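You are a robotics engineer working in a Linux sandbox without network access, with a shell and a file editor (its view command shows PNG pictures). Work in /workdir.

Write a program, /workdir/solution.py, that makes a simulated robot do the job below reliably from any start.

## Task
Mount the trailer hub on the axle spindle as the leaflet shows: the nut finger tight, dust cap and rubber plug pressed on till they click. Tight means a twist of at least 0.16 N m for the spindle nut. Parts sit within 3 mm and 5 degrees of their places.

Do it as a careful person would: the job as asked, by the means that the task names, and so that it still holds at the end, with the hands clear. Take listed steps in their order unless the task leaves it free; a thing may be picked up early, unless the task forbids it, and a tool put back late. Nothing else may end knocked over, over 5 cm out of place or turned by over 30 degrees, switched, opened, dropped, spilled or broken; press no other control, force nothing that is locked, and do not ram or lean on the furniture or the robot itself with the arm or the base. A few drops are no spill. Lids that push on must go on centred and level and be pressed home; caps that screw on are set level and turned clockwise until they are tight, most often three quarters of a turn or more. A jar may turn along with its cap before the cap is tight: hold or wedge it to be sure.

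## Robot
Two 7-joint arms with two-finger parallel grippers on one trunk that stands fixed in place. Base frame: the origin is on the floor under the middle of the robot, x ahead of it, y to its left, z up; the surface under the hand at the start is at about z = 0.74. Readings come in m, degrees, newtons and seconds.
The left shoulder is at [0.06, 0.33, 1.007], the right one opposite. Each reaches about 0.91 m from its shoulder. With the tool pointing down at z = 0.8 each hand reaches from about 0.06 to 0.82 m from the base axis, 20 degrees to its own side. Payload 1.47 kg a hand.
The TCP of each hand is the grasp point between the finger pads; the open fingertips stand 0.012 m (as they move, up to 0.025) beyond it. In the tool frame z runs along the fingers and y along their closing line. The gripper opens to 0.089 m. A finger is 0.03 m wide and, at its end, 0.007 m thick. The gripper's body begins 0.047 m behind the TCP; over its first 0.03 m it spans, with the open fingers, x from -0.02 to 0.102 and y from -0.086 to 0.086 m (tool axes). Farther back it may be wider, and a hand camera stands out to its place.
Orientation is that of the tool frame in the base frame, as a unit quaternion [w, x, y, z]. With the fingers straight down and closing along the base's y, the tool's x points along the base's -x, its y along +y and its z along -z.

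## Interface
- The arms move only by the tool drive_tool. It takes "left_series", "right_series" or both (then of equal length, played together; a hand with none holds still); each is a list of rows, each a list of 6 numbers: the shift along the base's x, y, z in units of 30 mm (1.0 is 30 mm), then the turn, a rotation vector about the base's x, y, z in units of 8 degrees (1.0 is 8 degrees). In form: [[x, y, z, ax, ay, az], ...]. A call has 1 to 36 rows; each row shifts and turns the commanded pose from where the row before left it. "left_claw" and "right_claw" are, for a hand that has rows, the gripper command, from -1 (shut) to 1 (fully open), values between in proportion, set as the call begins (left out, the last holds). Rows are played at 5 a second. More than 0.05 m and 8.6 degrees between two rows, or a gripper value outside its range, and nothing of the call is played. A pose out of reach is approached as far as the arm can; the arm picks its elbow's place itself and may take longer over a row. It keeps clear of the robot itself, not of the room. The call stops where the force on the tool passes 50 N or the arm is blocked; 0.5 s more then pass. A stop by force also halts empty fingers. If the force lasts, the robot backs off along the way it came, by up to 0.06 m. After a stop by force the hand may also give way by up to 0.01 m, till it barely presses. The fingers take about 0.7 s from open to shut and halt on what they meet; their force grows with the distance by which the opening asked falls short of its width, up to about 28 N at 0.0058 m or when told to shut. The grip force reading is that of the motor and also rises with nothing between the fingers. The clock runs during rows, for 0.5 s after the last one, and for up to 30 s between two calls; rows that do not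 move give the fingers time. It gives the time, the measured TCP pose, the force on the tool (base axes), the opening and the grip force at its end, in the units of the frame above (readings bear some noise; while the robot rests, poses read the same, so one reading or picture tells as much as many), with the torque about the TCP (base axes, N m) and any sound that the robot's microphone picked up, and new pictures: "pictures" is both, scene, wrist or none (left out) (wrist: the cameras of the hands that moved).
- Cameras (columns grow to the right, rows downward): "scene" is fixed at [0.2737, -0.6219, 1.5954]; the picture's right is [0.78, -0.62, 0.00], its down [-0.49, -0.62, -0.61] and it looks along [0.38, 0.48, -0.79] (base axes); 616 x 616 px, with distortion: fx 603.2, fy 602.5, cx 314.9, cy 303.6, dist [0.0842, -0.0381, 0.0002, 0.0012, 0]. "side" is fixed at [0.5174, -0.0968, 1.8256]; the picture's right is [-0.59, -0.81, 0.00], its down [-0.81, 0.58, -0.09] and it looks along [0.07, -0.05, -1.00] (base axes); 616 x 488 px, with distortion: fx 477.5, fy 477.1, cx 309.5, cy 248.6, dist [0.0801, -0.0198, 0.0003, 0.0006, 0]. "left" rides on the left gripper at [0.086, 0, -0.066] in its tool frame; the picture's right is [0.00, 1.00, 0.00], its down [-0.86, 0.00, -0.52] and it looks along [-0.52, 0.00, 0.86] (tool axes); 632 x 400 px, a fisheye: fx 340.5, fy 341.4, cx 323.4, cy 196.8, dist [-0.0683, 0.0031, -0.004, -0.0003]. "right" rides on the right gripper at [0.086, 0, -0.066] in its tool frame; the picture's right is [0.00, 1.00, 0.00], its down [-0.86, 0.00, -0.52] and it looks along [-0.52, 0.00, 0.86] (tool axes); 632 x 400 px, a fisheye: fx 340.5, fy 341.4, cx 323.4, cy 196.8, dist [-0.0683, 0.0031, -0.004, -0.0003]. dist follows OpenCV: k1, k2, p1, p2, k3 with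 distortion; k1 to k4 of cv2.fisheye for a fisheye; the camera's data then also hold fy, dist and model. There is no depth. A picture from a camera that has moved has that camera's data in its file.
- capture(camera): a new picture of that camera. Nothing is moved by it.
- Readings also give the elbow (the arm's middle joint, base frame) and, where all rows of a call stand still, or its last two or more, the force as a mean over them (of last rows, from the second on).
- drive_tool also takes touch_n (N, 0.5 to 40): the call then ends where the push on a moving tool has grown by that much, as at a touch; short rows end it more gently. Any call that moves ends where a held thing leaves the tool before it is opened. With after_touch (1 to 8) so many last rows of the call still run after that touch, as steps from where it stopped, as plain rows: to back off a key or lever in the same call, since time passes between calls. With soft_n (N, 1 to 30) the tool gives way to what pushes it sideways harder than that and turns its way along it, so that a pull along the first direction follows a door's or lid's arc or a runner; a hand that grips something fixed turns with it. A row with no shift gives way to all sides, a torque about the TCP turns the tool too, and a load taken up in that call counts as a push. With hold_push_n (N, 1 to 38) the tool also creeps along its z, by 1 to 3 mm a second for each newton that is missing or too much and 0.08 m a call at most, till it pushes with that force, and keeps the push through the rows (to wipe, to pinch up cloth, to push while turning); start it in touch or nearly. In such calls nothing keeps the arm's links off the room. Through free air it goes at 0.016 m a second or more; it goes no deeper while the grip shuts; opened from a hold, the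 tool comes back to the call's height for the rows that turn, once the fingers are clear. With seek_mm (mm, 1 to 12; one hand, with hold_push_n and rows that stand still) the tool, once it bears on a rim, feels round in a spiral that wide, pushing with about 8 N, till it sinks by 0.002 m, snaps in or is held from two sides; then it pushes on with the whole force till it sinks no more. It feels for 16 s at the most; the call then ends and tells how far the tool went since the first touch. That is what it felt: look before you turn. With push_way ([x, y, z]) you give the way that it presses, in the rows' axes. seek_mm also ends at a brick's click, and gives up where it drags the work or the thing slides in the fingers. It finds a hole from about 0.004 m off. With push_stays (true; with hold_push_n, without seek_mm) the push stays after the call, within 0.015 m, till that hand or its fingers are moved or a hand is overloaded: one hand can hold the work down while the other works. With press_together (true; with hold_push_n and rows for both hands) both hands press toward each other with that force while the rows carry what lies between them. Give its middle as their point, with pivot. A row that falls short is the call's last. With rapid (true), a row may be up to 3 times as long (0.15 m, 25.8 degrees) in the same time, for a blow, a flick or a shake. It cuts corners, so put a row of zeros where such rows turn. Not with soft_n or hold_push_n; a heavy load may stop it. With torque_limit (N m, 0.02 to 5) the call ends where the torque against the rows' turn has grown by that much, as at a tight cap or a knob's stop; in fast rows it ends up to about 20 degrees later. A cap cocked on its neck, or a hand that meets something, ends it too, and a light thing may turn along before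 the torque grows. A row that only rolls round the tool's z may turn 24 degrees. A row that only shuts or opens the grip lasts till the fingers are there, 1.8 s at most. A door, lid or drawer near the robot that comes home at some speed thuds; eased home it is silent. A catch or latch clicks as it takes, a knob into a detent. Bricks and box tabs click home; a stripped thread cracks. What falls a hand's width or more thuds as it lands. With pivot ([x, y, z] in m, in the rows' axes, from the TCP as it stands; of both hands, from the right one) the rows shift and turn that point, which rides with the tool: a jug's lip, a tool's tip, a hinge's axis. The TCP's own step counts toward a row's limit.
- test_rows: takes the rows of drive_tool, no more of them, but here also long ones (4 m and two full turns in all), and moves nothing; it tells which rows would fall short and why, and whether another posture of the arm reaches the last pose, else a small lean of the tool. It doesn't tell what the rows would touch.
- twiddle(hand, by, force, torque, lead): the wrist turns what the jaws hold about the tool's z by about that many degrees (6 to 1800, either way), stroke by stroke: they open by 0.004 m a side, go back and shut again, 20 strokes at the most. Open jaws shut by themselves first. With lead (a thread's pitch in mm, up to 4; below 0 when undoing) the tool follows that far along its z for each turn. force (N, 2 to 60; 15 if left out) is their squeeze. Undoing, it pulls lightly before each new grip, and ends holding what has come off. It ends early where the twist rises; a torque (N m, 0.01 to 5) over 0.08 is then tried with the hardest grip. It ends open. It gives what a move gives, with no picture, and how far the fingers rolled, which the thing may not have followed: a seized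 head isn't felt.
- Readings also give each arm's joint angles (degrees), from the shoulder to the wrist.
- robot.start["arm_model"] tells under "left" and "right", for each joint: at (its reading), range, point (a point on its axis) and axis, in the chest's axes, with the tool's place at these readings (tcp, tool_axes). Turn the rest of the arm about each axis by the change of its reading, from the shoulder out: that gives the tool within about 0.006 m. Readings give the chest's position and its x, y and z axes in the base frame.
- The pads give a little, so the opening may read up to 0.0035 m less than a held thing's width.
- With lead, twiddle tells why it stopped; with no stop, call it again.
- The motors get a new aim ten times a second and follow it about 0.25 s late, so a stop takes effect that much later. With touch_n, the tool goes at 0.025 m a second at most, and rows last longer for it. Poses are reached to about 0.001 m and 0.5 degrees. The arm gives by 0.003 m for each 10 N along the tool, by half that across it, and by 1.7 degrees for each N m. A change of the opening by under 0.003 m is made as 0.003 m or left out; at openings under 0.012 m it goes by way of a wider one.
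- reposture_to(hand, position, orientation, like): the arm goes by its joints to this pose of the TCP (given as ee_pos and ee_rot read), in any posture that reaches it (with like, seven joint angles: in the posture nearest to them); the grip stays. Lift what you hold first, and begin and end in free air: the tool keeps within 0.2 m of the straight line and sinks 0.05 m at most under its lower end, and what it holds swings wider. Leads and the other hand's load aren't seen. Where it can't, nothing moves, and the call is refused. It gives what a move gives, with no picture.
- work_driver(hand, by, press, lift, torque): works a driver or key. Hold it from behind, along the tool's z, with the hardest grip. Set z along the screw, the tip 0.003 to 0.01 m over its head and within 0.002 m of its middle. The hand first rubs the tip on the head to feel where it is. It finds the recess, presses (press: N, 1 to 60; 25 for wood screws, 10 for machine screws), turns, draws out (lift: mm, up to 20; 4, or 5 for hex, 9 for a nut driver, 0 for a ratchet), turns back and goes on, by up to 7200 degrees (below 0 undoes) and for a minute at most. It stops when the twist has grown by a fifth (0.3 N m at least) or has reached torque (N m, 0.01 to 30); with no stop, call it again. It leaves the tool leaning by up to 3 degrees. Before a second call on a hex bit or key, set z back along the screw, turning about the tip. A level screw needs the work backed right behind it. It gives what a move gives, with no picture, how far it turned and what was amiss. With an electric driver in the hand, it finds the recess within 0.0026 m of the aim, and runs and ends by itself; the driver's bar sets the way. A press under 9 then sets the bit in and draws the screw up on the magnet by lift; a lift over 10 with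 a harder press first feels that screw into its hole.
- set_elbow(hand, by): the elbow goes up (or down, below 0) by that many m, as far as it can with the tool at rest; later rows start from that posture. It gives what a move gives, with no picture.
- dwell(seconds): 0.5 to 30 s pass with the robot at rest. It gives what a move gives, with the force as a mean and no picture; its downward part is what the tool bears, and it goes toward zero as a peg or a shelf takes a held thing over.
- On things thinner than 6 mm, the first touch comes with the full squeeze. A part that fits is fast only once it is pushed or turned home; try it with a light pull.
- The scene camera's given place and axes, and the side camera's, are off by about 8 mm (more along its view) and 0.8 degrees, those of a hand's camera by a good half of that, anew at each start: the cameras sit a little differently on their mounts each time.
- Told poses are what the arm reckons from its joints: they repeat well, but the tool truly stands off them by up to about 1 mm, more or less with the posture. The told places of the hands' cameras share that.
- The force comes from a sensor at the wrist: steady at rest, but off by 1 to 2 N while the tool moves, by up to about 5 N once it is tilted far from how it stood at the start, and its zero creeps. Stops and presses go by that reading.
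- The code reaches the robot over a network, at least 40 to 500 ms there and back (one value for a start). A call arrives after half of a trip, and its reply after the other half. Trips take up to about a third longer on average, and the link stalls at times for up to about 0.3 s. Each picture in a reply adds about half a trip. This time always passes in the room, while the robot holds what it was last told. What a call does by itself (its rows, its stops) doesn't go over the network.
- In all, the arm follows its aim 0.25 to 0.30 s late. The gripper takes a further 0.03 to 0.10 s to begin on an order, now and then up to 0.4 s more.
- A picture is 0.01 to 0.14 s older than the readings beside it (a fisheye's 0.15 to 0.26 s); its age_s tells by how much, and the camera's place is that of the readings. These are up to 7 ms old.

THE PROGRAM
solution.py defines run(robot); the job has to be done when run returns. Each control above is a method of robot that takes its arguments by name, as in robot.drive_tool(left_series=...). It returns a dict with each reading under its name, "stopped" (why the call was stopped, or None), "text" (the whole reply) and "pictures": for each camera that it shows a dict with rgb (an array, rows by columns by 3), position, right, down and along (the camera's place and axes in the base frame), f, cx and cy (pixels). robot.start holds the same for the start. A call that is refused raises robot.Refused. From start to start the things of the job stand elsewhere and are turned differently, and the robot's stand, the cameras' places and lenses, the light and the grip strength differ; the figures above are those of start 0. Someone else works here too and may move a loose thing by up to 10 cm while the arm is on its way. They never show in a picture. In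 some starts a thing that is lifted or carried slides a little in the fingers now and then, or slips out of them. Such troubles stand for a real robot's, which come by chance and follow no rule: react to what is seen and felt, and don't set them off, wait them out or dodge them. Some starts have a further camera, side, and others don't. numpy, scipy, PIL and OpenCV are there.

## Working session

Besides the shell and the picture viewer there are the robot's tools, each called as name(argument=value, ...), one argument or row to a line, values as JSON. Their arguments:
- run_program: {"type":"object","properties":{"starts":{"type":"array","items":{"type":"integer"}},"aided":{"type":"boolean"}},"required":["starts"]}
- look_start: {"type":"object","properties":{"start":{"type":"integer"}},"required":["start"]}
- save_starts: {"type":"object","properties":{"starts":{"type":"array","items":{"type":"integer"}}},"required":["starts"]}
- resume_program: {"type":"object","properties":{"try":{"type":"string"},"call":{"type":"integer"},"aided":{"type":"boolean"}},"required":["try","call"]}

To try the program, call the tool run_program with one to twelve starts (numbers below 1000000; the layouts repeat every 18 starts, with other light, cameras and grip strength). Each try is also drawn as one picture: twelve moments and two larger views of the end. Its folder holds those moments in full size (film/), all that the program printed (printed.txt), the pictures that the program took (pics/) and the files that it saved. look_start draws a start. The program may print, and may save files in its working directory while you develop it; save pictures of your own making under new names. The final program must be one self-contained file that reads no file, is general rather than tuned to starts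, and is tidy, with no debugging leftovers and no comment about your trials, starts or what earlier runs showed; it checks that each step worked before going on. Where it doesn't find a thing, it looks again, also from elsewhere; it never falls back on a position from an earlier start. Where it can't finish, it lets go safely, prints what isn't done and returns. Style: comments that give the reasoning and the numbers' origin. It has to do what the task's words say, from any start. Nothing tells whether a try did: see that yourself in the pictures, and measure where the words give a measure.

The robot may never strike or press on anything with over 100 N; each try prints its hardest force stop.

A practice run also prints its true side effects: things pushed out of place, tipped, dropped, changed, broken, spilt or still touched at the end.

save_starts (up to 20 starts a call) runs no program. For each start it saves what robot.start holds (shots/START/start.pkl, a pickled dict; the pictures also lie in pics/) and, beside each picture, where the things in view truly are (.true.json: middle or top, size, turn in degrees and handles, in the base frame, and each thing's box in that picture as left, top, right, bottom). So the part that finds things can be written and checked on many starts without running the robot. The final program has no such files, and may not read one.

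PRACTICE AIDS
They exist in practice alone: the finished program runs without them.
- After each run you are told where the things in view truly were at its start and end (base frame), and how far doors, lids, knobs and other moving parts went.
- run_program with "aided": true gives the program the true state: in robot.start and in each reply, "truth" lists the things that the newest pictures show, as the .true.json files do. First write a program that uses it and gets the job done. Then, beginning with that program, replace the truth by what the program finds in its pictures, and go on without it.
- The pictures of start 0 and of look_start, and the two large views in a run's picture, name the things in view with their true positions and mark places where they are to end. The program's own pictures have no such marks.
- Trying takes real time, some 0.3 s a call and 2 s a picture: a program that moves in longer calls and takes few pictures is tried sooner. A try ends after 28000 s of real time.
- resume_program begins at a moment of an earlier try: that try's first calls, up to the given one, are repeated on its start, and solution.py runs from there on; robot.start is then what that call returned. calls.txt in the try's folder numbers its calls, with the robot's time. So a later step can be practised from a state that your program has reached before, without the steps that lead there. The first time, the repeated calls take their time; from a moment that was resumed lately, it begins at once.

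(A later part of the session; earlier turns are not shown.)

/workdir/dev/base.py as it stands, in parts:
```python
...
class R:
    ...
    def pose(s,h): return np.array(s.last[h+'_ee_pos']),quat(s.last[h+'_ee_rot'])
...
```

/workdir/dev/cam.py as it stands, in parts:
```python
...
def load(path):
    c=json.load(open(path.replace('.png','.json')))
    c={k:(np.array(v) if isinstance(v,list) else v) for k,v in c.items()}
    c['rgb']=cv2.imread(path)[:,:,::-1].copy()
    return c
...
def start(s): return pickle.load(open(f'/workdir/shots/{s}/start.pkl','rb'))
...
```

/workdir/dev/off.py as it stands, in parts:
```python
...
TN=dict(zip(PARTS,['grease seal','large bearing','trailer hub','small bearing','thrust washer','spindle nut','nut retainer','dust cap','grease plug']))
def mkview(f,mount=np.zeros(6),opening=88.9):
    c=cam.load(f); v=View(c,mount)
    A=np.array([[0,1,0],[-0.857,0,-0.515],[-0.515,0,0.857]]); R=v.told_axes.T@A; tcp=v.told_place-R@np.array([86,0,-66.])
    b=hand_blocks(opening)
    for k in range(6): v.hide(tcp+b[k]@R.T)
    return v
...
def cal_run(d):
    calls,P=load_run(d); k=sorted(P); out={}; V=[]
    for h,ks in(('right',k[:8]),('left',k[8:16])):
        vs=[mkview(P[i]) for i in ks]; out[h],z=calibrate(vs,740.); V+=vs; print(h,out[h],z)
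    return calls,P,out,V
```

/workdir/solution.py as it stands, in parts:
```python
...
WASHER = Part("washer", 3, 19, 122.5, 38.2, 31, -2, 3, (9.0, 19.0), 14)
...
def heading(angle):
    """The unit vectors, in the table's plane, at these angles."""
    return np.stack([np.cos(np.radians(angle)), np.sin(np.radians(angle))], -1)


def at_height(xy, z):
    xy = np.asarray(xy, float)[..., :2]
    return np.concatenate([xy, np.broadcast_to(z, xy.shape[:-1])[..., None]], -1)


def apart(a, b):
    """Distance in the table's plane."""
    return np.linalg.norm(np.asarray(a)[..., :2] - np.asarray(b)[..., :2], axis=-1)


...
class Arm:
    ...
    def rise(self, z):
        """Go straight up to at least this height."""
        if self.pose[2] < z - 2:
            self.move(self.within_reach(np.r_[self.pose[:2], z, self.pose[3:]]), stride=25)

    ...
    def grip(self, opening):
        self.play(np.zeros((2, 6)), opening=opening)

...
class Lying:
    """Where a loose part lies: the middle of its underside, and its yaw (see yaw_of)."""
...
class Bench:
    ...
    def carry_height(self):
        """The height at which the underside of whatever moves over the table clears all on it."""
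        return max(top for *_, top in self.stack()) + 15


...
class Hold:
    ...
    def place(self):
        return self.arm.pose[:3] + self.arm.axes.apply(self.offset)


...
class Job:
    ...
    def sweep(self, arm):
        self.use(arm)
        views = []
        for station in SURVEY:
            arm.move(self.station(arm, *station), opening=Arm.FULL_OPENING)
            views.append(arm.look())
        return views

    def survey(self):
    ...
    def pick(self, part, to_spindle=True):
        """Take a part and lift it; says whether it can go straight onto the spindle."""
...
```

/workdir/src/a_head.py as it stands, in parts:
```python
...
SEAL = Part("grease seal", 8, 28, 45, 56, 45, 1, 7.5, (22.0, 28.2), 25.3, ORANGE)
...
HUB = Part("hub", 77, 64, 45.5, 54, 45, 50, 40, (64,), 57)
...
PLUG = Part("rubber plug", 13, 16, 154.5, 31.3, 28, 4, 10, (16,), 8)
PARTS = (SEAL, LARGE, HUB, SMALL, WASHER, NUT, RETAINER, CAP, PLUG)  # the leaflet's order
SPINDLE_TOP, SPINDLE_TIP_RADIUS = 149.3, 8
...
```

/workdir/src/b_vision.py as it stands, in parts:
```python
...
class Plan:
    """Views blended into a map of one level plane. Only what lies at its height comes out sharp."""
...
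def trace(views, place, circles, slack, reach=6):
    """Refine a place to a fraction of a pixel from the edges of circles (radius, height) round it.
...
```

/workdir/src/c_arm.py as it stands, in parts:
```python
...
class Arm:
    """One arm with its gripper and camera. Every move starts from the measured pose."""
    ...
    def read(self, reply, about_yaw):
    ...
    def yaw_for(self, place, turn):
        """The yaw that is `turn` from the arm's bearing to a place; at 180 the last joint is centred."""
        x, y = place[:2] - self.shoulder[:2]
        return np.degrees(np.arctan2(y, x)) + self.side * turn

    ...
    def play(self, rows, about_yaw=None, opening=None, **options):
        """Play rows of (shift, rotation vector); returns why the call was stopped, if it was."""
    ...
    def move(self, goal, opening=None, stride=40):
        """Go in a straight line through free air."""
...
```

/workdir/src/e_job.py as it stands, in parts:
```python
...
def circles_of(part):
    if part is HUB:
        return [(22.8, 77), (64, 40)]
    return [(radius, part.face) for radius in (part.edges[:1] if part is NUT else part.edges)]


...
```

```bash
cd /workdir; cat > dev/track.py <<'EOF'
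import pickle,sys,numpy as np
from scipy.spatial.transform import Rotation
np.set_printoptions(precision=1,suppress=True,linewidth=200)
d,name,h,a,b=sys.argv[1:6]
for n,nm,who,kw,r in pickle.load(open(f'/workdir/runs/{d}/calls.pkl','rb')):
    if int(a)<=n<=int(b) and nm!='capture':
        t=[t for t in r.get('truth',[]) if name in t['name']]
        tcp=1000*np.array(r[h+'_ee_pos']); R=Rotation.from_quat(np.roll(r[h+'_ee_rot'],-1))
        s=''
        if t: c=1000*np.array(t[0]['centre']); s=f"true {c} tilt {t[0]['tilt']} inhand {R.inv().apply(c-tcp)}"
        print(n,who[1],tcp,r[h+'_contact_force'],'w%.1f'%(1000*r[h+'_grip_width']),s,(r['stopped'] or '')[:30])
EOF
python3 dev/track.py 016_start134 hub left 141 150; python3 dev/track.py 016_start126 hub left 157 168;python3 dev/track.py 016_start133 hub right 141 150; python3 dev/track.py 016_start133 hub right 172 177;  python3 dev/track.py 016_start131 plug right 317 326;  python3 dev/track.py 016_start131 cap right 294 326 | cut -d' ' -f1,2,11- | tail -22 | uniq -f2
```

```text
141 move [663.7 -29.6 979. ] [-0.3, -0.8, -16.6] w55.9 true [659. -30. 942.] tilt 1 inhand [-11.    0.4  35.6] 
143 settle [664.5 -29.4 973.1] [-0.2, -0.7, -16.7] w55.9 true [660. -29. 936.] tilt 1 inhand [-10.9  -0.4  35.8] 
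144 settle [664.2 -30.4 969.8] [-0.3, -0.6, -16.5] w55.7 true [659. -30. 929.] tilt 1 inhand [-12.2  -0.4  39.3] 
145 settle [665.2 -29.6 967.8] [-0.2, -0.6, -16.7] w55.7 true [660. -30. 927.] tilt 1 inhand [-12.2   0.4  39.3] 
146 lower [664.5 -29.9 878.8] [-0.4, -0.5, -16.0] w55.7 true [660. -30. 838.] tilt 1 inhand [-11.6   0.1  39.4] stopped in row 30 (left hand):
147 put_on [662.3 -29.5 868. ] [1.0, -2.9, -11.6] w55.2 true [658. -30. 825.] tilt 0 inhand [-11.9   0.3  41.5] 
148 put_on [662.1 -28.5 868.3] [1.3, -3.1, -15.1] w55.2 true [658. -29. 825.] tilt 1 inhand [-11.8   0.4  41.9] 
149 lower [662.9 -28.6 868.1] [0.1, -2.2, -13.0] w55.2 true [658. -29. 825.] tilt 0 inhand [-12.6   0.4  41.5] stopped in row 4 (left hand): 
150 move [662.7 -27.6 974.4] [-0.4, -0.5, -16.7] w54.1 true [659. -27. 922.] tilt 1 inhand [-12.7  -0.5  51. ] 
157 move [700.4  29.4 978.4] [-0.5, 0.1, -16.2] w55.6 true [698.  32. 943.] tilt 1 inhand [-9.2  1.  34.3] 
159 move [613.5 -78.5 977.5] [0.0, 0.2, -15.9] w55.6 true [609. -79. 938.] tilt 0 inhand [-11.2   0.9  38.1] 
161 settle [610.8 -77.7 974. ] [-0.3, 0.2, -15.8] w55.6 true [607. -78. 934.] tilt 0 inhand [-10.7   0.7  38.7] 
162 settle [611.1 -78.9 969.9] [-0.4, 0.2, -15.7] w55.6 true [607. -79. 930.] tilt 0 inhand [-10.9   0.5  38.6] 
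163 settle [611.  -77.9 966.8] [-0.3, 0.3, -15.7] w55.6 true [607. -78. 927.] tilt 0 inhand [-10.8   0.5  38.5] 
164 lower [612.8 -78.4 865.2] [2.6, -0.8, -11.8] w55.3 true [609. -79. 825.] tilt 1 inhand [-11.    0.9  38.8] stopped in row 36 (left hand):
165 put_on [613.2 -83.1 869.9] [3.9, 4.2, -10.2] w54.0 true [609. -82. 825.] tilt 2 inhand [-11.8   0.   43.5] 
166 put_on [611.5 -82.9 870.5] [3.7, 3.9, -13.8] w54.0 true [608. -82. 825.] tilt 3 inhand [-11.1   0.3  44.3] 
167 lower [611.6 -83.  870.5] [0.1, 0.5, -12.3] w54.0 true [608. -82. 825.] tilt 3 inhand [-11.    0.3  44.3] stopped in row 3 (left hand): 
168 move [610.7 -82.6 974.5] [-0.3, 0.2, -15.8] w54.0 true [607. -83. 929.] tilt 1 inhand [-10.7   0.5  44.4] 
141 move [656.9 -81.9 977.8] [0.3, 0.1, -15.7] w56.0 true [659. -82. 942.] tilt 2 inhand [ 1.8 -0.3 35.8] 
143 settle [659.4 -80.7 972.9] [-0.2, 0.4, -15.9] w56.0 true [662. -81. 937.] tilt 2 inhand [ 2.3 -0.1 35.9] 
144 settle [660.1 -81.  968.9] [-0.1, 0.4, -15.9] w56.0 true [662. -81. 933.] tilt 2 inhand [ 1.6 -0.4 35.9] 
145 settle [660.2 -80.6 966.9] [-0.1, 0.3, -15.9] w56.0 true [662. -81. 931.] tilt 2 inhand [ 1.5  0.  35.9] 
146 lower [661.1 -81.2 867.1] [1.4, 0.1, -12.7] w56.0 true [663. -81. 831.] tilt 1 inhand [ 1.4 -0.4 36.1] stopped in row 35 (right hand)
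147 put_on [659.2 -77.8 861.6] [0.6, 0.8, -11.8] w56.0 true [661. -78. 825.] tilt 1 inhand [ 1.9 -0.2 36.6] stopped in row 10 (right hand)
148 put_on [659.3 -77.9 863.8] [-0.2, 0.3, -15.7] w56.0 true [661. -79. 827.] tilt 1 inhand [ 1.9  0.4 36.8] 
149 lower [659.5 -77.5 861.7] [0.7, 0.5, -13.4] w56.0 true [661. -78. 825.] tilt 1 inhand [ 1.5 -0.  36.7] stopped in row 4 (right hand):
150 move [659.5 -77.5 975.6] [-0.3, 0.1, -16.0] w56.0 true [661. -78. 939.] tilt 1 inhand [ 1.6  0.3 36.6] 
172 settle [660. -80. 971.] [-0.1, 0.4, -15.6] w56.0 true [661. -80. 934.] tilt 1 inhand [ 1.1  0.  37. ] 
173 settle [660.5 -80.2 967. ] [-0.2, 0.1, -15.7] w56.0 true [661. -80. 930.] tilt 1 inhand [ 0.6 -0.1 37. ] 
174 lower [660.3 -79.9 861.4] [0.2, 0.6, -13.1] w56.0 true [661. -80. 825.] tilt 0 inhand [ 0.6  0.1 36.4] stopped in row 36 (right hand)
176 grip [660.3 -79.6 858.3] [-0.2, 0.2, 0.3] w65.5 true [661. -80. 824.] tilt 0 inhand [ 0.6  0.4 34.3] 
317 settle [ 508.2 -130.7  936.8] [0.3, -0.4, -0.3] w31.5 true [ 509. -130.  912.] tilt 0 inhand [ 1.  -0.4 24.8] 
318 settle [ 507.5 -131.2  933.3] [0.2, -0.5, -0.5] w31.5 true [ 508. -131.  908.] tilt 0 inhand [ 0.6  0.  25.3] 
319 settle [ 507.2 -131.1  930.7] [0.3, -0.5, -0.2] w31.5 true [ 508. -131.  906.] tilt 0 inhand [ 0.8  0.2 24.7] 
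320 lower [ 508.4 -130.9  927. ] [2.9, -0.1, -0.4] w31.5 true [ 509. -130.  902.] tilt 0 inhand [ 0.9 -0.6 25. ] stopped in row 4 (right hand):
321 put_on [ 505.6 -128.1  927.5] [2.4, -5.0, 8.5] w31.5 true [ 507. -127.  903.] tilt 1 inhand [ 1.5 -0.7 24.5] 
322 put_on [ 505.3 -127.6  928.4] [3.1, -4.1, 3.5] w31.5 true [ 507. -127.  904.] tilt 1 inhand [ 1.7 -0.2 24.4] 
323 lower [ 506.2 -128.5  928.3] [1.4, -2.6, 2.1] w31.5 true [ 508. -128.  904.] tilt 1 inhand [ 1.7 -0.1 24.3] stopped in row 3 (right hand):
324 move [ 505.8 -127.1  940.8] [0.1, -0.5, -0.3] w31.5 true [ 507. -126.  916.] tilt 1 inhand [ 1.3 -0.6 24.8] 
325 move [ 343.2 -135.7  941.4] [0.1, -0.6, -0.2] w31.5 true [ 344. -135.  917.] tilt 1 inhand [ 1.1  0.  24.4] 
326 move [ 342.5 -135.3  793.7] [-0.1, -0.5, -0.2] w31.5 true [ 344. -134.  769.] tilt 0 inhand [ 1.9  0.3 24.7] 
300 press 22.4] w0.0 true [ 510. -130.  877.] tilt 0 inhand [ 0.6 -0.2 44. ] 
301 move -0.6] w0.0 true [ 510. -130.  877.] tilt 0 inhand [ 4.7 -0.5 46. ] 
302 move w0.0 true [ 510. -130.  877.] tilt 0 inhand [ 0.7 -0.9 60.9] 
303 move [ 510. -130.  877.] tilt 0 inhand [-145.3   54.8   61.6] 
305 move [ 510. -130.  877.] tilt 0 inhand [-142.3   51.   -81.1] 
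307 settle [ 510. -130.  877.] tilt 0 inhand [-143.8   51.4  -85.3] 
308 settle [ 510. -130.  877.] tilt 0 inhand [-144.1   51.2  -88.1] 
309 settle [ 510. -130.  877.] tilt 0 inhand [-143.7   50.4  -90.8] 
310 lower true [ 510. -130.  877.] tilt 0 inhand [-143.    50.8 -105.5] 
311 grip true [ 510. -130.  877.] tilt 0 inhand [-143.1   50.8 -105.3] 
313 move [ 510. -130.  877.] tilt 0 inhand [-144.3   51.7   64.1] 
315 move w31.5 true [ 510. -130.  877.] tilt 0 inhand [ 2.4 -0.1 63.7] 
317 settle w31.5 true [ 510. -130.  877.] tilt 0 inhand [ 2.  -0.  59.8] 
318 settle w31.5 true [ 510. -130.  877.] tilt 0 inhand [ 2.9 -0.1 56.3] 
319 settle w31.5 true [ 510. -130.  877.] tilt 0 inhand [ 3.1 -0.  53.7] 
320 lower -0.4] w31.5 true [ 510. -130.  877.] tilt 0 inhand [ 1.8 -0.3 50. ] stopped in row 4 (right hand):
321 put_on w31.5 true [ 508. -129.  878.] tilt 2 inhand [ 1.6  1.3 49.5] 
322 put_on w31.5 true [ 508. -128.  879.] tilt 3 inhand [ 2.2  0.8 49.4] 
323 lower w31.5 true [ 509. -129.  879.] tilt 2 inhand [ 2.1  0.9 49.3] stopped in row 3 (right hand):
324 move w31.5 true [ 510. -130.  878.] tilt 0 inhand [ 2.4  4.2 62.8] 
325 move w31.5 true [ 510. -130.  878.] tilt 0 inhand [122.2 113.6  63.5] 
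326 move w31.5 true [ 510. -130.  878.] tilt 0 inhand [122.3 114.3 -84.7] 
```

```bash
cd /workdir; grep -h "choose rubber" -A1 runs/016_start1{26,27,29,30,31,32}/log.txt | grep traced | head -12;  sed -n '/choose rubber/,$p' runs/016_start129/log.txt | grep -v press | cut -c1-140 | tail -16; python3 dev/track.py 016_start129 plug right 349 380 | head -8;python3 dev/track.py 016_start129 plug left 349 357 | head -8; python3 dev/track.py 016_start129 plug right 364 380 | sed -n '2p;8p;14,17p'; python3 dev/track.py 016_start129 cap right 364 380 | sed -n '2p;8p;14,17p'; python3 dev/track.py 016_start132 plug right 310 340 | cut -c1-140
```

```text
371 traced [536.38  55.02 739.49] [537.34  55.57 740.87] 0.70
310 traced [437.    56.   740.66] [436.36  55.4  742.98] 0.52
339 traced [433.48  15.63 740.66] [433.36  15.22 742.43] 0.72
366 traced [437.61  17.41 740.66] [437.26  16.7  742.15] 0.78
393 traced [435.19  15.04 740.66] [434.71  14.12 741.56] 0.77
420 traced [434.66  15.73 740.66] [435.52  16.19 741.8 ] 0.76
447 traced [436.12  16.62 740.66] [435.46  15.37 741.56] 0.80
311 traced [554.   314.   739.17] [554.19 313.57 742.31] 0.75
340 traced [435.67  14.02 739.17] [435.83  13.38 740.23] 0.74
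310 traced [508.5  234.5  739.79] [508.51 234.04 742.59] 0.73
337 traced [613.9  134.96 739.79] [614.76 134.3  742.65] 0.75
364 traced [614.6  135.26 739.79] [614.98 134.57 742.6 ] 0.73
   326 [put_on<mount] the left tool went since the first touch: [-0.0012, 0.0003, 0.0001] / stopped in row 10 (left hand): it sank and bears
326 seek [ -0.55   0.37 158.08] [ 1.3  0.3 -0.4]
328 lowered [ -0.6   -0.12 157.88] [-0.3  0.7  0.3]
328 TROUBLE the rubber plug does not go on
329 spot [435.13  15.47 767.76 135.     0.  ]
334 choose rubber plug right [ 435.17   14.52  767.94 -134.67    0.  ] True
340 traced [435.67  14.02 739.17] [435.83  13.38 740.23] 0.74
346 gripped rubber plug 31.30 10.60 [-0.47  1.13 -0.01] 0.55
348 lifted rubber plug 31.30 9.90 [ 0.15  1.19 -0.  ] 0.50
350 over rubber plug 31.60 11.40 [-0.75  0.08 -0.01] 0.50
353 settled [  1.2   -0.85 160.4 ]
354 lowered True [  0.8   -0.95 156.9 ] [ 0.3 -0.8  0. ]
365 top rubber plug 3.10
   380 [move<rise] stops so far: 1
   381 [move<park] stops so far: 1
END grease seal [610  20 789] t0; large bearing [610  20 802] t0; trailer hub [609  21 824] t0; small bearing [610  20 855] t0; thrust washe
349 move [610.4  20.  940.2] [0.1, -0.5, -0.2] w31.6 true [611.  20. 918.] tilt 1 inhand [ 0.4  0.3 22.2] 
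351 settle [610.   20.2 935.4] [0.0, -0.7, 0.1] w31.6 true [610.  21. 913.] tilt 1 inhand [ 0.3 -0.7 22.4] 
352 settle [610.1  20.2 932. ] [0.1, -0.6, 0.0] w31.6 true [611.  21. 910.] tilt 1 inhand [ 1.1 -0.3 22. ] 
353 settle [611.4  19.2 928.9] [0.2, -0.6, -0.1] w31.6 true [612.  20. 907.] tilt 1 inhand [ 0.8 -0.4 21.9] 
354 lower [611.   19.1 925.4] [0.3, -0.8, 0.0] w31.6 true [611.  19. 903.] tilt 1 inhand [-0.1  0.1 22.4] stopped in row 3 (right hand):
356 grip [611.1  19.2 925.4] [0.2, -0.6, -0.2] w42.8 true [609.  24. 903.] tilt 11 inhand [ 0.5 -5.2 22.4] 
358 move [611.1  19.7 947.4] [0.1, -0.7, -0.2] w42.8 true [609.  24. 903.] tilt 11 inhand [ 0.2 -4.8 44.4] 
360 move [610.   18.3 944.7] [0.0, -0.5, -0.1] w0.0 true [609.  24. 903.] tilt 11 inhand [ 2.1 -5.2 41.7] 
349 move [ 340.   440.  1040.1] [-0.5, 0.5, -0.3] w42.8 true [611.  20. 918.] tilt 1 inhand [101.  489.4 122.6] 
351 settle [ 339.9  439.9 1040.1] [-0.4, 0.5, -0.4] w42.8 true [610.  21. 913.] tilt 1 inhand [100.6 488.  127.6] 
352 settle [ 339.9  439.9 1040.1] [-0.5, 0.4, -0.4] w42.8 true [611.  21. 910.] tilt 1 inhand [101.5 488.4 130.6] 
353 settle [ 339.9  440.  1040.1] [-0.4, 0.5, -0.3] w42.8 true [612.  20. 907.] tilt 1 inhand [102.1 489.8 133.6] 
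354 lower [ 339.9  440.  1040.1] [-0.6, 0.7, -0.4] w42.8 true [611.  19. 903.] tilt 1 inhand [100.8 490.3 137.6] stopped in row 3 (right hand):
356 grip [ 339.9  439.9 1040.1] [-0.5, 0.6, -0.4] w42.8 true [609.  24. 903.] tilt 11 inhand [100.8 484.9 137.6] 
365 lower [610.9  18.8 935. ] [0.3, -0.5, 0.6] w0.0 true [609.  23. 904.] tilt 10 inhand [ 0.6 -4.4 31. ] stopped in row 6 (right hand):
371 press [609.9  18.3 934.1] [-2.6, -2.8, 19.8] w0.0 true [609.  23. 903.] tilt 7 inhand [ 1.  -4.3 31.2] 
377 press [609.3  17.  933.5] [-2.9, -2.5, 39.2] w0.0 true [609.  22. 903.] tilt 7 inhand [ 0.8 -4.2 30.6] 
378 press [609.2  16.9 933.4] [-2.8, -2.8, 42.5] w0.0 true [609.  22. 903.] tilt 7 inhand [ 0.8 -4.2 30.5] 
379 press [610.4  17.2 934.3] [0.0, -0.1, 0.6] w0.0 true [610.  20. 902.] tilt 0 inhand [-0.9 -2.2 32.3] stopped in row 2 (right hand):
380 move [610.1  16.3 949.7] [-0.2, -0.6, -0.2] w0.0 true [610.  21. 902.] tilt 0 inhand [-0.4 -4.  47.8] 
365 lower [610.9  18.8 935. ] [0.3, -0.5, 0.6] w0.0 true [609.  20. 877.] tilt 0 inhand [-1.  -1.8 58. ] stopped in row 6 (right hand):
371 press [609.9  18.3 934.1] [-2.6, -2.8, 19.8] w0.0 true [609.  20. 877.] tilt 0 inhand [-1.3 -1.6 57.1] 
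377 press [609.3  17.  933.5] [-2.9, -2.5, 39.2] w0.0 true [609.  20. 877.] tilt 0 inhand [-1.6 -2.3 56.5] 
378 press [609.2  16.9 933.4] [-2.8, -2.8, 42.5] w0.0 true [609.  20. 877.] tilt 0 inhand [-1.7 -2.2 56.4] 
379 press [610.4  17.2 934.3] [0.0, -0.1, 0.6] w0.0 true [609.  21. 877.] tilt 0 inhand [-2.8 -3.3 57.3] stopped in row 2 (right hand):
380 move [610.1  16.3 949.7] [-0.2, -0.6, -0.2] w0.0 true [609.  21. 877.] tilt 0 inhand [-2.7 -4.6 72.7] 
310 settle [ 339.8 -439.5 1040.6] [0.4, -0.1, 0.1] w0.0 true [577. 237. 746.] tilt 0 inhand [ -26.1 -716.2  295. ] 
311 lower [ 339.8 -439.6 1040.6] [0.6, -0.1, -0.1] w0.0 true [577. 237. 746.] tilt 0 inhand [ -26.1 -716.3  295. ] 
312 grip [ 339.8 -439.5 1040.6] [0.5, -0.1, 0.0] w0.0 true [577. 237. 747.] tilt 1 inhand [ -26.1 -716.2  294. ] 
314 move [ 339.8 -439.5 1040.6] [0.6, -0.1, -0.1] w0.0 true [577. 238. 917.] tilt 1 inhand [ -25.8 -717.3  124. ] 
316 move [ 339.7 -439.8 1040.5] [0.8, 0.3, 0.1] w0.0 true [611. -30. 918.] tilt 1 inhand [ 103.3 -480.3  123.3] 
318 settle [ 339.8 -439.7 1040.5] [1.0, 0.2, 0.2] w0.0 true [611. -29. 913.] tilt 1 inhand [ 102.8 -481.1  128.3] 
319 settle [ 339.7 -439.8 1040.6] [0.9, 0.3, 0.2] w0.0 true [610. -30. 909.] tilt 0 inhand [ 102.3 -479.9  132.4] 
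320 settle [ 339.7 -439.8 1040.5] [0.8, 0.2, 0.1] w0.0 true [611. -29. 907.] tilt 0 inhand [ 102.9 -481.2  134.3] 
321 lower [ 339.7 -439.8 1040.5] [0.9, 0.2, 0.2] w0.0 true [611. -29. 902.] tilt 0 inhand [ 102.9 -481.2  139.3] stopped in row 4 (left hand
323 grip [ 339.7 -439.8 1040.5] [0.8, 0.3, 0.3] w0.0 true [610. -29. 902.] tilt 0 inhand [ 101.9 -480.9  139.3] 
325 move [ 339.7 -439.8 1040.5] [0.8, 0.3, 0.2] w0.0 true [610. -29. 902.] tilt 0 inhand [ 101.9 -480.9  139.3] 
327 move [ 339.7 -439.8 1040.5] [0.6, 0.3, 0.2] w0.0 true [610. -29. 902.] tilt 0 inhand [ 101.9 -480.9  139.3] 
328 settle [ 339.7 -439.8 1040.6] [0.6, 0.5, 0.4] w0.0 true [610. -29. 902.] tilt 0 inhand [ 101.9 -480.9  139.4] 
329 settle [ 339.7 -439.8 1040.5] [0.6, 0.5, 0.2] w0.0 true [610. -29. 902.] tilt 0 inhand [ 101.9 -480.9  139.3] 
330 settle [ 339.7 -439.8 1040.5] [0.5, 0.5, 0.2] w0.0 true [610. -29. 902.] tilt 0 inhand [ 101.9 -480.9  139.3] 
331 lower [ 339.7 -439.8 1040.5] [0.5, 0.4, 0.1] w0.0 true [610. -29. 902.] tilt 0 inhand [ 101.9 -480.9  139.3] 
332 lower [ 339.7 -439.8 1040.5] [0.6, 0.5, 0.2] w0.0 true [610. -29. 902.] tilt 0 inhand [ 101.9 -480.9  139.3] stopped in row 8 (left hand
333 press [ 339.7 -439.8 1040.6] [0.6, 0.4, 0.2] w0.0 true [610. -29. 902.] tilt 0 inhand [ 101.9 -480.9  139.4] 
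334 press [ 339.6 -439.8 1040.6] [0.6, 0.4, 0.1] w0.0 true [611. -29. 902.] tilt 0 inhand [ 103.  -481.3  139.4] 
335 press [ 339.4 -439.7 1040.7] [0.7, 0.5, 0.4] w0.0 true [611. -29. 902.] tilt 0 inhand [ 103.2 -481.2  139.5] 
336 press [ 339.4 -439.7 1040.7] [0.6, 0.4, 0.3] w0.0 true [611. -29. 902.] tilt 0 inhand [ 103.2 -481.2  139.5] 
337 press [ 339.4 -439.7 1040.7] [0.7, 0.4, 0.2] w0.0 true [610. -29. 901.] tilt 0 inhand [ 102.2 -480.9  140.5] 
338 move [ 339.7 -439.8 1040.5] [0.7, 0.4, 0.0] w0.0 true [610. -29. 901.] tilt 0 inhand [ 101.9 -480.9  140.3] 
339 move [ 339.7 -439.8 1040.5] [0.5, 0.3, 0.0] w0.0 true [610. -29. 901.] tilt 0 inhand [ 101.9 -480.9  140.3] 
340 move [ 339.7 -439.8 1040.5] [0.6, 0.2, 0.1] w0.0 true [610. -29. 901.] tilt 0 inhand [ 101.9 -480.9  140.3] 
```

```bash
cd /workdir; cat src/a_head.py src/b_vision.py src/c_arm.py > solution.py; cat >> solution.py <<'EOF'
np.set_printoptions(precision=1,suppress=True,linewidth=250)
def run(robot):
    arm=Arm(robot,"right"); g=np.array([560,-250,1000.]); g=np.r_[g,arm.yaw_for(g,180),0]
    def seq(tag,rows,n,**kw):
        p0=arm.pose.copy(); out=[]
        for i in range(n):
            arm.play(rows,**kw); out.append(arm.pose[:3]-p0[:3])
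        out=np.array(out); print(tag); print(' x',out[:,0]); print(' y',out[:,1]); print(' z',out[:,2])
    arm.move(g)
    seq('down3',[[0,0,-1.5,0,0,0]]*2,12)
    seq('still',[[0,0,0,0,0,0]]*3,3)
    seq('down3+wait',[[0,0,-1.5,0,0,0]]*2+[[0]*6]*4,8)
    seq('x.3',[[0.3,0,0,0,0,0]],12)
    seq('-x.3',[[-0.3,0,0,0,0,0]],12)
    seq('y.3',[[0,0.3,0,0,0,0]],12)
    seq('down3 slow',[[0,0,-0.3,0,0,0]]*10,10)
    seq('down3 touch',[[0,0,-1,0,0,0]]*3,10,touch_n=5)
EOF
```

```text
(no output)
```

run_program(
  starts=[126],
  aided=true,
)

```text
start 126: the program ran to its end; ended at 115 s after 80 calls; force stops 0; side effects: none; picture: runs/017_start126/film.png
truly, at the start (base frame, m): grease seal middle [0.552, -0.434, 0.744], turned -68.0 degrees; large bearing middle [0.412, -0.046, 0.748], turned -76.0 degrees; trailer hub middle [0.699, 0.032, 0.778], turned -153.0 degrees; small bearing middle [0.724, -0.15, 0.747], turned -45.0 degrees; thrust washer middle [0.66, -0.295, 0.762], turned -99.0 degrees; nut retainer middle [0.427, -0.189, 0.745], turned 73.0 degrees; spindle nut middle [0.689, 0.215, 0.747], turned -44.0 degrees; dust cap middle [0.509, -0.186, 0.76], turned 91.0 degrees; grease plug middle [0.538, 0.057, 0.746], turned -69.0 degrees; washer rest middle [0.66, -0.295, 0.75], turned -99.0 degrees
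truly, at the end (base frame, m): grease seal middle [0.552, -0.434, 0.744], turned -68.0 degrees; large bearing middle [0.412, -0.046, 0.748], turned -76.0 degrees; trailer hub middle [0.699, 0.032, 0.778], turned -153.0 degrees; small bearing middle [0.724, -0.15, 0.747], turned -45.0 degrees; thrust washer middle [0.66, -0.295, 0.762], turned -99.0 degrees; nut retainer middle [0.427, -0.189, 0.745], turned 73.0 degrees; spindle nut middle [0.689, 0.215, 0.747], turned -44.0 degrees; dust cap middle [0.509, -0.186, 0.76], turned 91.0 degrees; grease plug middle [0.538, 0.057, 0.746], turned -69.0 degrees; washer rest middle [0.66, -0.295, 0.75], turned -99.0 degrees; leaflet middle [0.95, -0.191, 0.873], turned -91.0 degrees
down3
 x [-0.2 -0.3 -0.5 -0.2 -0.1 -0.1 -0.2 -0.2 -0.2  0.3 -0.3 -0.3]
 y [0.2 0.2 0.2 0.1 0.2 0.3 0.2 0.2 0.1 0.1 0.4 0.5]
 z [ -1.9  -5.4  -8.9 -11.7 -14.5 -17.7 -20.8 -23.8 -26.9 -29.2 -32.4 -35.8]
still
 x [0. 0. 0.]
 y [0. 0. 0.]
 z [0.3 0.3 0.3]
down3+wait
 x [0.1 0.  0.1 0.3 0.3 0.3 0.2 0.5]
 y [ 0.1 -0.2 -0.1  0.   0.1  0.1  0.2 -0.3]
 z [ -3.   -5.8  -9.2 -12.3 -15.1 -17.5 -20.8 -23.7]
x.3
 x [0.  0.  0.  0.7 0.7 0.7 2.4 2.3 2.3 2.3 3.1 3.1]
 y [ 0.   0.   0.  -0.4 -0.4 -0.4  0.3  0.3  0.3  0.3 -0.2 -0.2]
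 z [ 0.   0.   0.  -0.2 -0.2 -0.2  0.2  0.   0.1  0.1  0.  -0.2]
-x.3
 x [ 0.  -0.9 -0.8 -0.9 -0.9 -2.4 -2.3 -2.3 -2.3 -3.1 -3.1 -3.1]
 y [0.  0.5 0.5 0.5 0.5 0.3 0.3 0.3 0.3 0.5 0.5 0.5]
 z [ 0.1  0.   0.2  0.2  0.2 -0.1  0.1  0.   0.   0.2  0.2  0.2]
y.3
 x [ 0.   0.  -1.  -0.7 -0.5 -0.5 -0.5 -0.2 -0.2 -1.  -0.9 -0.4]
 y [0.  0.  0.6 0.9 1.4 1.4 1.4 2.3 2.3 3.  3.  3.7]
 z [ 0.   0.   0.  -0.1  0.   0.   0.  -0.1 -0.1  0.   0.  -0.1]
down3 slow
 x [-0.3 -0.3 -0.3 -0.4 -0.3 -0.6 -0.7 -0.5 -0.5 -0.5]
 y [-0.1 -0.2 -0.3 -0.2 -0.1 -0.1 -0.2 -0.1 -0.4 -0.3]
 z [ -3.4  -6.4  -8.5 -11.8 -15.1 -18.1 -21.7 -24.3 -26.9 -30.1]
down3 touch
 x [0.2 0.3 0.2 0.2 0.6 0.7 0.7 0.9 0.7 0.4]
 y [-0.1  0.  -0.1  0.   0.   0.2  0.1  0.4  0.3  0.1]
 z [ -3.2  -5.9  -9.4 -12.6 -14.8 -18.  -21.2 -24.4 -26.9 -30.3]
```

```bash
cd /workdir; cat > /tmp/b1.py <<'EOF'
note=lambda *a:None
exec(open('/workdir/dev/off.py').read())
import io,contextlib
for s in (126,127,129,130,131,132):
    d=f'/workdir/runs/016_start{s}'
    with contextlib.redirect_stdout(io.StringIO()): calls,P,M,V=cal_run(d)
    pickle.dump(M,open(f'/tmp/M016_{s}.pkl','wb'))
    end=[t for t in calls[-1][4]['truth'] if 'large' in t['name'] or 'small' in t['name']][-1]; axis=np.round(1000*np.array(end['centre'])/10)*10
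    last=None; S={'left':[],'right':[]}; H={'left':[],'right':[]}
    for n,name,who,kw,r in calls:
        if name!='capture': last=r; continue
        h=kw['camera']
        if h=='scene': continue
        tcp=1000*np.array(last[h+'_ee_pos']); R=Rotation.from_quat(np.roll(last[h+'_ee_rot'],-1))
        if 'sight_spindle' in who:
            v=mkview(P[n],M[h]); p,sh=trace([v],np.r_[axis[:2],740],[(8,SPINDLE_TOP)],0.01); S[h].append((p,R))
        if 'check_hold' in who:
            t=min(r['truth'],key=lambda t:np.linalg.norm(1000*np.array(t['centre'])-tcp)); part=[p for p in PARTS if TN[p]==t['name']][0]
            if part in(SEAL,HUB,PLUG) or t['tilt']>1: continue
            c=1000*np.array(t['centre'])-(0,0,part.height/2); v=mkview(P[n],M[h],1000*last[h+'_grip_width'])
            p,sh=trace([v],c,circles_of(part),0.05)
            H[h].append(np.r_[R.inv().apply(p-c)[:2],R.inv().apply(c-tcp)[1]])
    for h in S:
        if not S[h]: continue
        m=np.mean([p for p,R in S[h]],0); res=np.array([R.inv().apply(p-m)[:2] for p,R in S[h]])
        print(s,h,'axis err',(m-axis)[:2],'4yaw res',res.mean(0),'+-',res.std(0),'| inhand traced-true xy, true y',np.mean(H[h],0) if H[h] else '',len(H[h]))
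EOF
python3 /tmp/b1.py
```

```text
126 left axis err [0.31 0.66] 4yaw res [0.31 0.47] +- [0.22 0.2 ] | inhand traced-true xy, true y [-0.37 -0.29  0.82] 3
126 right axis err [-0.95 -0.87] 4yaw res [0.58 0.52] +- [0.21 0.09] | inhand traced-true xy, true y [-0.45  0.98 -0.07] 15
127 left axis err [0.07 0.47] 4yaw res [-0.4   0.37] +- [0.19 0.28] | inhand traced-true xy, true y [-0.64  0.41  0.16] 6
127 right axis err [-1.23  0.38] 4yaw res [-0.94  0.49] +- [0.12 0.12] | inhand traced-true xy, true y [-1.96 -0.49  0.22] 12
129 left axis err [-0.21  0.15] 4yaw res [0.02 0.35] +- [0.29 0.23] | inhand traced-true xy, true y [-0.75  0.3   0.25] 9
129 right axis err [ 0.29 -1.37] 4yaw res [0.68 0.42] +- [0.27 0.18] | inhand traced-true xy, true y [ 0.99  1.83 -0.26] 9
130 left axis err [-0.56 -1.21] 4yaw res [-0.25  0.91] +- [0.28 0.34] | inhand traced-true xy, true y [ 0.04  2.23 -0.95] 3
130 right axis err [ 1.05 -0.4 ] 4yaw res [0.41 0.79] +- [0.08 0.08] | inhand traced-true xy, true y [ 1.2   1.7  -0.44] 15
131 left axis err [-0.13 -0.1 ] 4yaw res [-0.04  0.41] +- [0.18 0.18] | inhand traced-true xy, true y [-0.21  0.71 -0.27] 3
131 right axis err [-0.77 -0.92] 4yaw res [0.35 0.1 ] +- [0.13 0.13] | inhand traced-true xy, true y [-0.27  1.13 -0.37] 15
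132 left axis err [-0.27 -0.24] 4yaw res [0.09 0.43] +- [0.16 0.16] | inhand traced-true xy, true y [-0.77  0.53  0.15] 3
132 right axis err [ 0.38 -0.93] 4yaw res [0.9  0.77] +- [0.03 0.03] | inhand traced-true xy, true y [1.42 1.69 0.26] 15
```

```bash
cd /workdir; cat src/[a-y]_*.py > solution.py; cat >> solution.py <<'EOF'
import pickle
def note(*a): pass
TN=dict(zip(PARTS,['grease seal','large bearing','trailer hub','small bearing','thrust washer','spindle nut','nut retainer','dust cap','grease plug']))
def run(robot):
    job=Job(robot); job.sight_spindle=lambda arm:None; job.survey(); b=job.bench
    print('table',b.top.reshape(-1,2).min(0),b.top.reshape(-1,2).max(0))
    H=165 if int(robot.start['truth'][0]['centre'][0]*1000)%2 else 60
    out=[]
    for part in PARTS:
        if part in (HUB,WASHER): continue
        try:
            job.pick(part,False); h=job.hold; arm=h.arm; p0=h.place()
            arm.move(arm.pose+(0,0,b.table+H-p0[2],0,0)); arm.grip(0 if part not in (SEAL,PLUG) else part.squeeze)
            d=heading(np.degrees(np.arctan2(*(p0-b.spindle)[1::-1])))
            arm.play([[*(30*d),0,0,0,0]]*3,opening=part.width+6); job.hold=None
        except Trouble as t: job.hold=None; out.append(str(t)[:40])
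        robot.dwell(seconds=2)
        t=[t for t in robot.capture(camera='scene')['truth'] if t['name']==TN[part]]
        out.append(f"{part.name}: "+(f"moved {apart(1000*np.array(t[0]['centre']),p0):.0f} z{t[0]['centre'][2]} tilt {t[0]['tilt']}" if t else 'gone'))
        if t and t[0]['centre'][2]>0.7: b.loose[part]=Lying(at_height(1000*np.array(t[0]['centre']),b.table),0)
        arm.rise(b.carry_height()+30)
    print(H,out)
    for arm in job.arms: job.sweep(arm)
    pickle.dump(([a.mount for a in job.arms],robot.capture(camera='scene')['truth']),open('end.pkl','wb'))
EOF
```

```text
(no output)
```

run_program(
  starts=[127,128,129,130,132,135],
  aided=true,
)

```text
start 127: the program ran to its end; ended at 321 s after 201 calls; force stops 0; side effects: none; picture: runs/018_start127/film.png
truly, at the start (base frame, m): grease seal middle [0.676, -0.284, 0.744], turned -28.0 degrees; large bearing middle [0.437, 0.216, 0.748], turned 11.0 degrees; trailer hub middle [0.628, 0.269, 0.778], turned -168.0 degrees; small bearing middle [0.701, -0.175, 0.747], turned 97.0 degrees; thrust washer middle [0.602, -0.128, 0.762], turned -63.0 degrees; nut retainer middle [0.551, -0.388, 0.745], turned -125.0 degrees; spindle nut middle [0.574, 0.15, 0.747], turned 78.0 degrees; dust cap middle [0.437, -0.245, 0.76], turned 127.0 degrees; grease plug middle [0.436, 0.056, 0.746], turned -142.0 degrees
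truly, at the end (base frame, m): 
table [ 364. -658.] [952. 702.]
60 ['grease seal: gone', 'large bearing: gone', 'small bearing: gone', 'nut: gone', 'nut retainer: gone', 'dust cap: gone', 'rubber plug: gone']

start 128: the program ran to its end; ended at 353 s after 202 calls; force stops 0; side effects: none; picture: runs/018_start128/film.png
truly, at the start (base frame, m): grease seal middle [0.604, -0.412, 0.744], turned 107.0 degrees; large bearing middle [0.639, 0.433, 0.748], turned 4.0 degrees; trailer hub middle [0.459, -0.053, 0.778], turned -76.0 degrees; small bearing middle [0.691, -0.396, 0.747], turned 58.0 degrees; thrust washer middle [0.604, -0.177, 0.762], turned -109.0 degrees; nut retainer middle [0.399, -0.37, 0.745], turned 148.0 degrees; spindle nut middle [0.68, 0.316, 0.747], turned 36.0 degrees; dust cap middle [0.72, -0.2, 0.76], turned -173.0 degrees; grease plug middle [0.694, 0.126, 0.746], turned -21.0 degrees; washer rest middle [0.604, -0.177, 0.75], turned -109.0 degrees
truly, at the end (base frame, m): grease seal middle [0.604, -0.411, 0.744], turned 107.0 degrees; large bearing middle [0.639, 0.44, 0.748], turned 0.0 degrees; trailer hub middle [0.459, -0.053, 0.778], turned -76.0 degrees; small bearing middle [0.695, -0.403, 0.747], turned 64.0 degrees; thrust washer middle [0.604, -0.177, 0.762], turned -109.0 degrees; nut retainer middle [0.399, -0.366, 0.745], turned 153.0 degrees; spindle nut middle [0.68, 0.314, 0.747], turned 34.0 degrees; dust cap middle [0.684, -0.131, 0.76], turned -132.0 degrees; grease plug middle [0.679, 0.103, 0.746], turned -47.0 degrees
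table [ 368. -714.] [952. 650.]
60 ['grease seal: moved 0 z0.744 tilt 0', 'large bearing: moved 8 z0.748 tilt 0', 'small bearing: moved 9 z0.747 tilt 0', 'nut: moved 1 z0.747 tilt 0', 'nut retainer: moved 3 z0.745 tilt 0', 'dust cap: moved 78 z0.76 tilt 180', 'rubber plug: moved 26 z0.746 tilt 180']

start 129: the program ran to its end; ended at 335 s after 199 calls; force stops 0; side effects: none; picture: runs/018_start129/film.png
truly, at the start (base frame, m): grease seal middle [0.456, -0.304, 0.744], turned 75.0 degrees; large bearing middle [0.732, 0.247, 0.748], turned 119.0 degrees; trailer hub middle [0.526, 0.159, 0.778], turned 96.0 degrees; small bearing middle [0.539, -0.085, 0.747], turned 103.0 degrees; thrust washer middle [0.526, -0.204, 0.762], turned -68.0 degrees; nut retainer middle [0.708, -0.165, 0.745], turned 6.0 degrees; spindle nut middle [0.678, 0.166, 0.747], turned -101.0 degrees; dust cap middle [0.589, -0.337, 0.76], turned 125.0 degrees; grease plug middle [0.554, 0.314, 0.746], turned 105.0 degrees; washer rest middle [0.526, -0.204, 0.75], turned -68.0 degrees
truly, at the end (base frame, m): grease seal middle [0.456, -0.253, 0.744], turned -76.0 degrees; large bearing middle [0.737, 0.23, 0.748], turned 125.0 degrees; trailer hub middle [0.526, 0.159, 0.778], turned 96.0 degrees; small bearing middle [0.525, -0.079, 0.747], turned 90.0 degrees; thrust washer middle [0.525, -0.204, 0.762], turned -67.0 degrees; nut retainer middle [0.708, -0.172, 0.745], turned 3.0 degrees; spindle nut middle [0.678, 0.166, 0.747], turned -103.0 degrees; dust cap middle [0.575, -0.259, 0.76], turned -92.0 degrees; grease plug middle [0.553, 0.315, 0.746], turned 100.0 degrees; washer rest middle [0.525, -0.203, 0.75], turned -67.0 degrees
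table [ 368. -666.] [952. 702.]
60 ['grease seal: moved 52 z0.744 tilt 180', 'large bearing: moved 18 z0.748 tilt 0', 'small bearing: moved 15 z0.747 tilt 0', 'nut: moved 1 z0.747 tilt 0', 'nut retainer: moved 4 z0.745 tilt 0', 'dust cap: moved 82 z0.76 tilt 180', 'rubber plug: moved 1 z0.746 tilt 0']

start 130: the program ran to its end; ended at 326 s after 192 calls; force stops 0; side effects: hb outer was dropped, not set down; hb inner was dropped, not set down; hb cap was dropped, not set down; picture: runs/018_start130/film.png
truly, at the start (base frame, m): grease seal middle [0.625, -0.317, 0.744], turned -78.0 degrees; large bearing middle [0.487, -0.084, 0.748], turned -178.0 degrees; trailer hub middle [0.685, 0.177, 0.778], turned 169.0 degrees; small bearing middle [0.712, -0.228, 0.747], turned -153.0 degrees; thrust washer middle [0.538, -0.2, 0.762], turned -109.0 degrees; nut retainer middle [0.401, -0.05, 0.745], turned -56.0 degrees; spindle nut middle [0.5, 0.295, 0.747], turned -80.0 degrees; dust cap middle [0.418, -0.224, 0.76], turned -74.0 degrees; grease plug middle [0.508, 0.236, 0.746], turned 13.0 degrees; washer rest middle [0.538, -0.2, 0.75], turned -109.0 degrees
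truly, at the end (base frame, m): 
table [ 368. -718.] [952. 650.]
165 ['grease seal: moved 8 z0.744 tilt 0', 'large bearing: gone', 'small bearing: gone', 'nut: gone', 'nut retainer: gone', 'dust cap: gone', 'the rubber plug is not in the hand', 'rubber plug: gone']

start 132: the program ran to its end; ended at 300 s after 195 calls; force stops 0; side effects: hb outer was dropped, not set down; hb inner was dropped, not set down; hb cap was dropped, not set down; picture: runs/018_start132/film.png
truly, at the start (base frame, m): grease seal middle [0.573, -0.379, 0.744], turned -168.0 degrees; large bearing middle [0.462, 0.308, 0.748], turned -103.0 degrees; trailer hub middle [0.452, 0.003, 0.778], turned -109.0 degrees; small bearing middle [0.677, -0.34, 0.747], turned 50.0 degrees; thrust washer middle [0.691, -0.168, 0.762], turned -86.0 degrees; nut retainer middle [0.579, -0.264, 0.745], turned -109.0 degrees; spindle nut middle [0.417, 0.133, 0.747], turned 89.0 degrees; dust cap middle [0.497, -0.469, 0.76], turned -39.0 degrees; grease plug middle [0.577, 0.237, 0.746], turned -179.0 degrees
truly, at the end (base frame, m): 
table [ 368. -714.] [952. 650.]
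165 ['grease seal: moved 7 z0.744 tilt 180', 'large bearing: moved 8 z0.748 tilt 0', 'small bearing: moved 5 z0.747 tilt 0', 'nut: moved 3 z0.747 tilt 0', 'nut retainer: moved 44 z0.745 tilt 180', 'dust cap: gone', 'rubber plug: gone']

start 135: the program crashed; ended at 113 s after 48 calls; force stops 0; side effects: hb seal is still touched; picture: runs/018_start135/film.png
truly, at the start (base frame, m): grease seal middle [0.308, -0.331, 0.744], turned 42.0 degrees; large bearing middle [0.38, 0.283, 0.748], turned 167.0 degrees; trailer hub middle [0.581, 0.334, 0.778], turned -34.0 degrees; small bearing middle [0.475, 0.054, 0.747], turned 48.0 degrees; thrust washer middle [0.414, -0.298, 0.762], turned -104.0 degrees; nut retainer middle [0.449, -0.2, 0.745], turned -54.0 degrees; spindle nut middle [0.616, 0.009, 0.747], turned 101.0 degrees; dust cap middle [0.314, -0.074, 0.76], turned 142.0 degrees; grease plug middle [0.33, 0.02, 0.746], turned 90.0 degrees; washer rest middle [0.414, -0.298, 0.75], turned -104.0 degrees
truly, at the end (base frame, m): grease seal middle [0.32, -0.294, 0.744], turned 31.0 degrees; large bearing middle [0.38, 0.283, 0.748], turned 167.0 degrees; trailer hub middle [0.581, 0.334, 0.778], turned -34.0 degrees; small bearing middle [0.475, 0.054, 0.747], turned 48.0 degrees; thrust washer middle [0.414, -0.298, 0.762], turned -104.0 degrees; nut retainer middle [0.449, -0.2, 0.745], turned -54.0 degrees; spindle nut middle [0.616, 0.009, 0.747], turned 101.0 degrees; dust cap middle [0.314, -0.074, 0.76], turned 142.0 degrees; grease plug middle [0.33, 0.02, 0.746], turned 90.0 degrees; washer rest middle [0.414, -0.298, 0.75], turned -104.0 degrees
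table [ 268. -782.] [952. 602.]
Traceback (most recent call last):
  File "solution.py", line 999, in run
    out.append(f"{part.name}: "+(f"moved {apart(1000*np.array(t[0]['centre']),p0):.0f} z{t[0]['centre'][2]} tilt {t[0]['tilt']}" if t else 'gone'))
                                                                              ^^
UnboundLocalError: cannot access local variable 'p0' where it is not associated with a value
```

```bash
cd /workdir; tail -8 runs/018_start135/calls.txt | cut -c1-200; cat > /tmp/p1.py <<'EOF'
note=lambda *a:None
exec(open('/workdir/dev/off.py').read())
ims=[]
for s in (127,130,132):
    d=f'/workdir/runs/018_start{s}'; M,T=pickle.load(open(d+'/end.pkl','rb'))
    fs=sorted([f for f in glob.glob(d+'/pics/*.png') if 'scene' not in f and 'side' not in f],key=lambda f:int(f.split('/')[-1].split('_')[0]))[-16:]
    V=[mkview(f,M[0 if 'right' in f else 1]) for f in fs]
    p=Plan(V,(600,-30),(260,620),752,1.0)
    im=np.clip(np.exp(p.tone)*(170,140,100),0,255).astype(np.uint8); ims.append(np.rot90(im)[:,::-1])
cv2.imwrite('/workdir/v/a.png',np.concatenate(ims)[...,::-1])
EOF
python3 /tmp/p1.py
```

```text
41 102.8 s drive_tool
42 104.0 s drive_tool
43 106.5 s drive_tool
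44 107.5 s drive_tool
45 109.2 s drive_tool
46 109.5 s capture
47 112.6 s dwell
48 112.9 s capture
```

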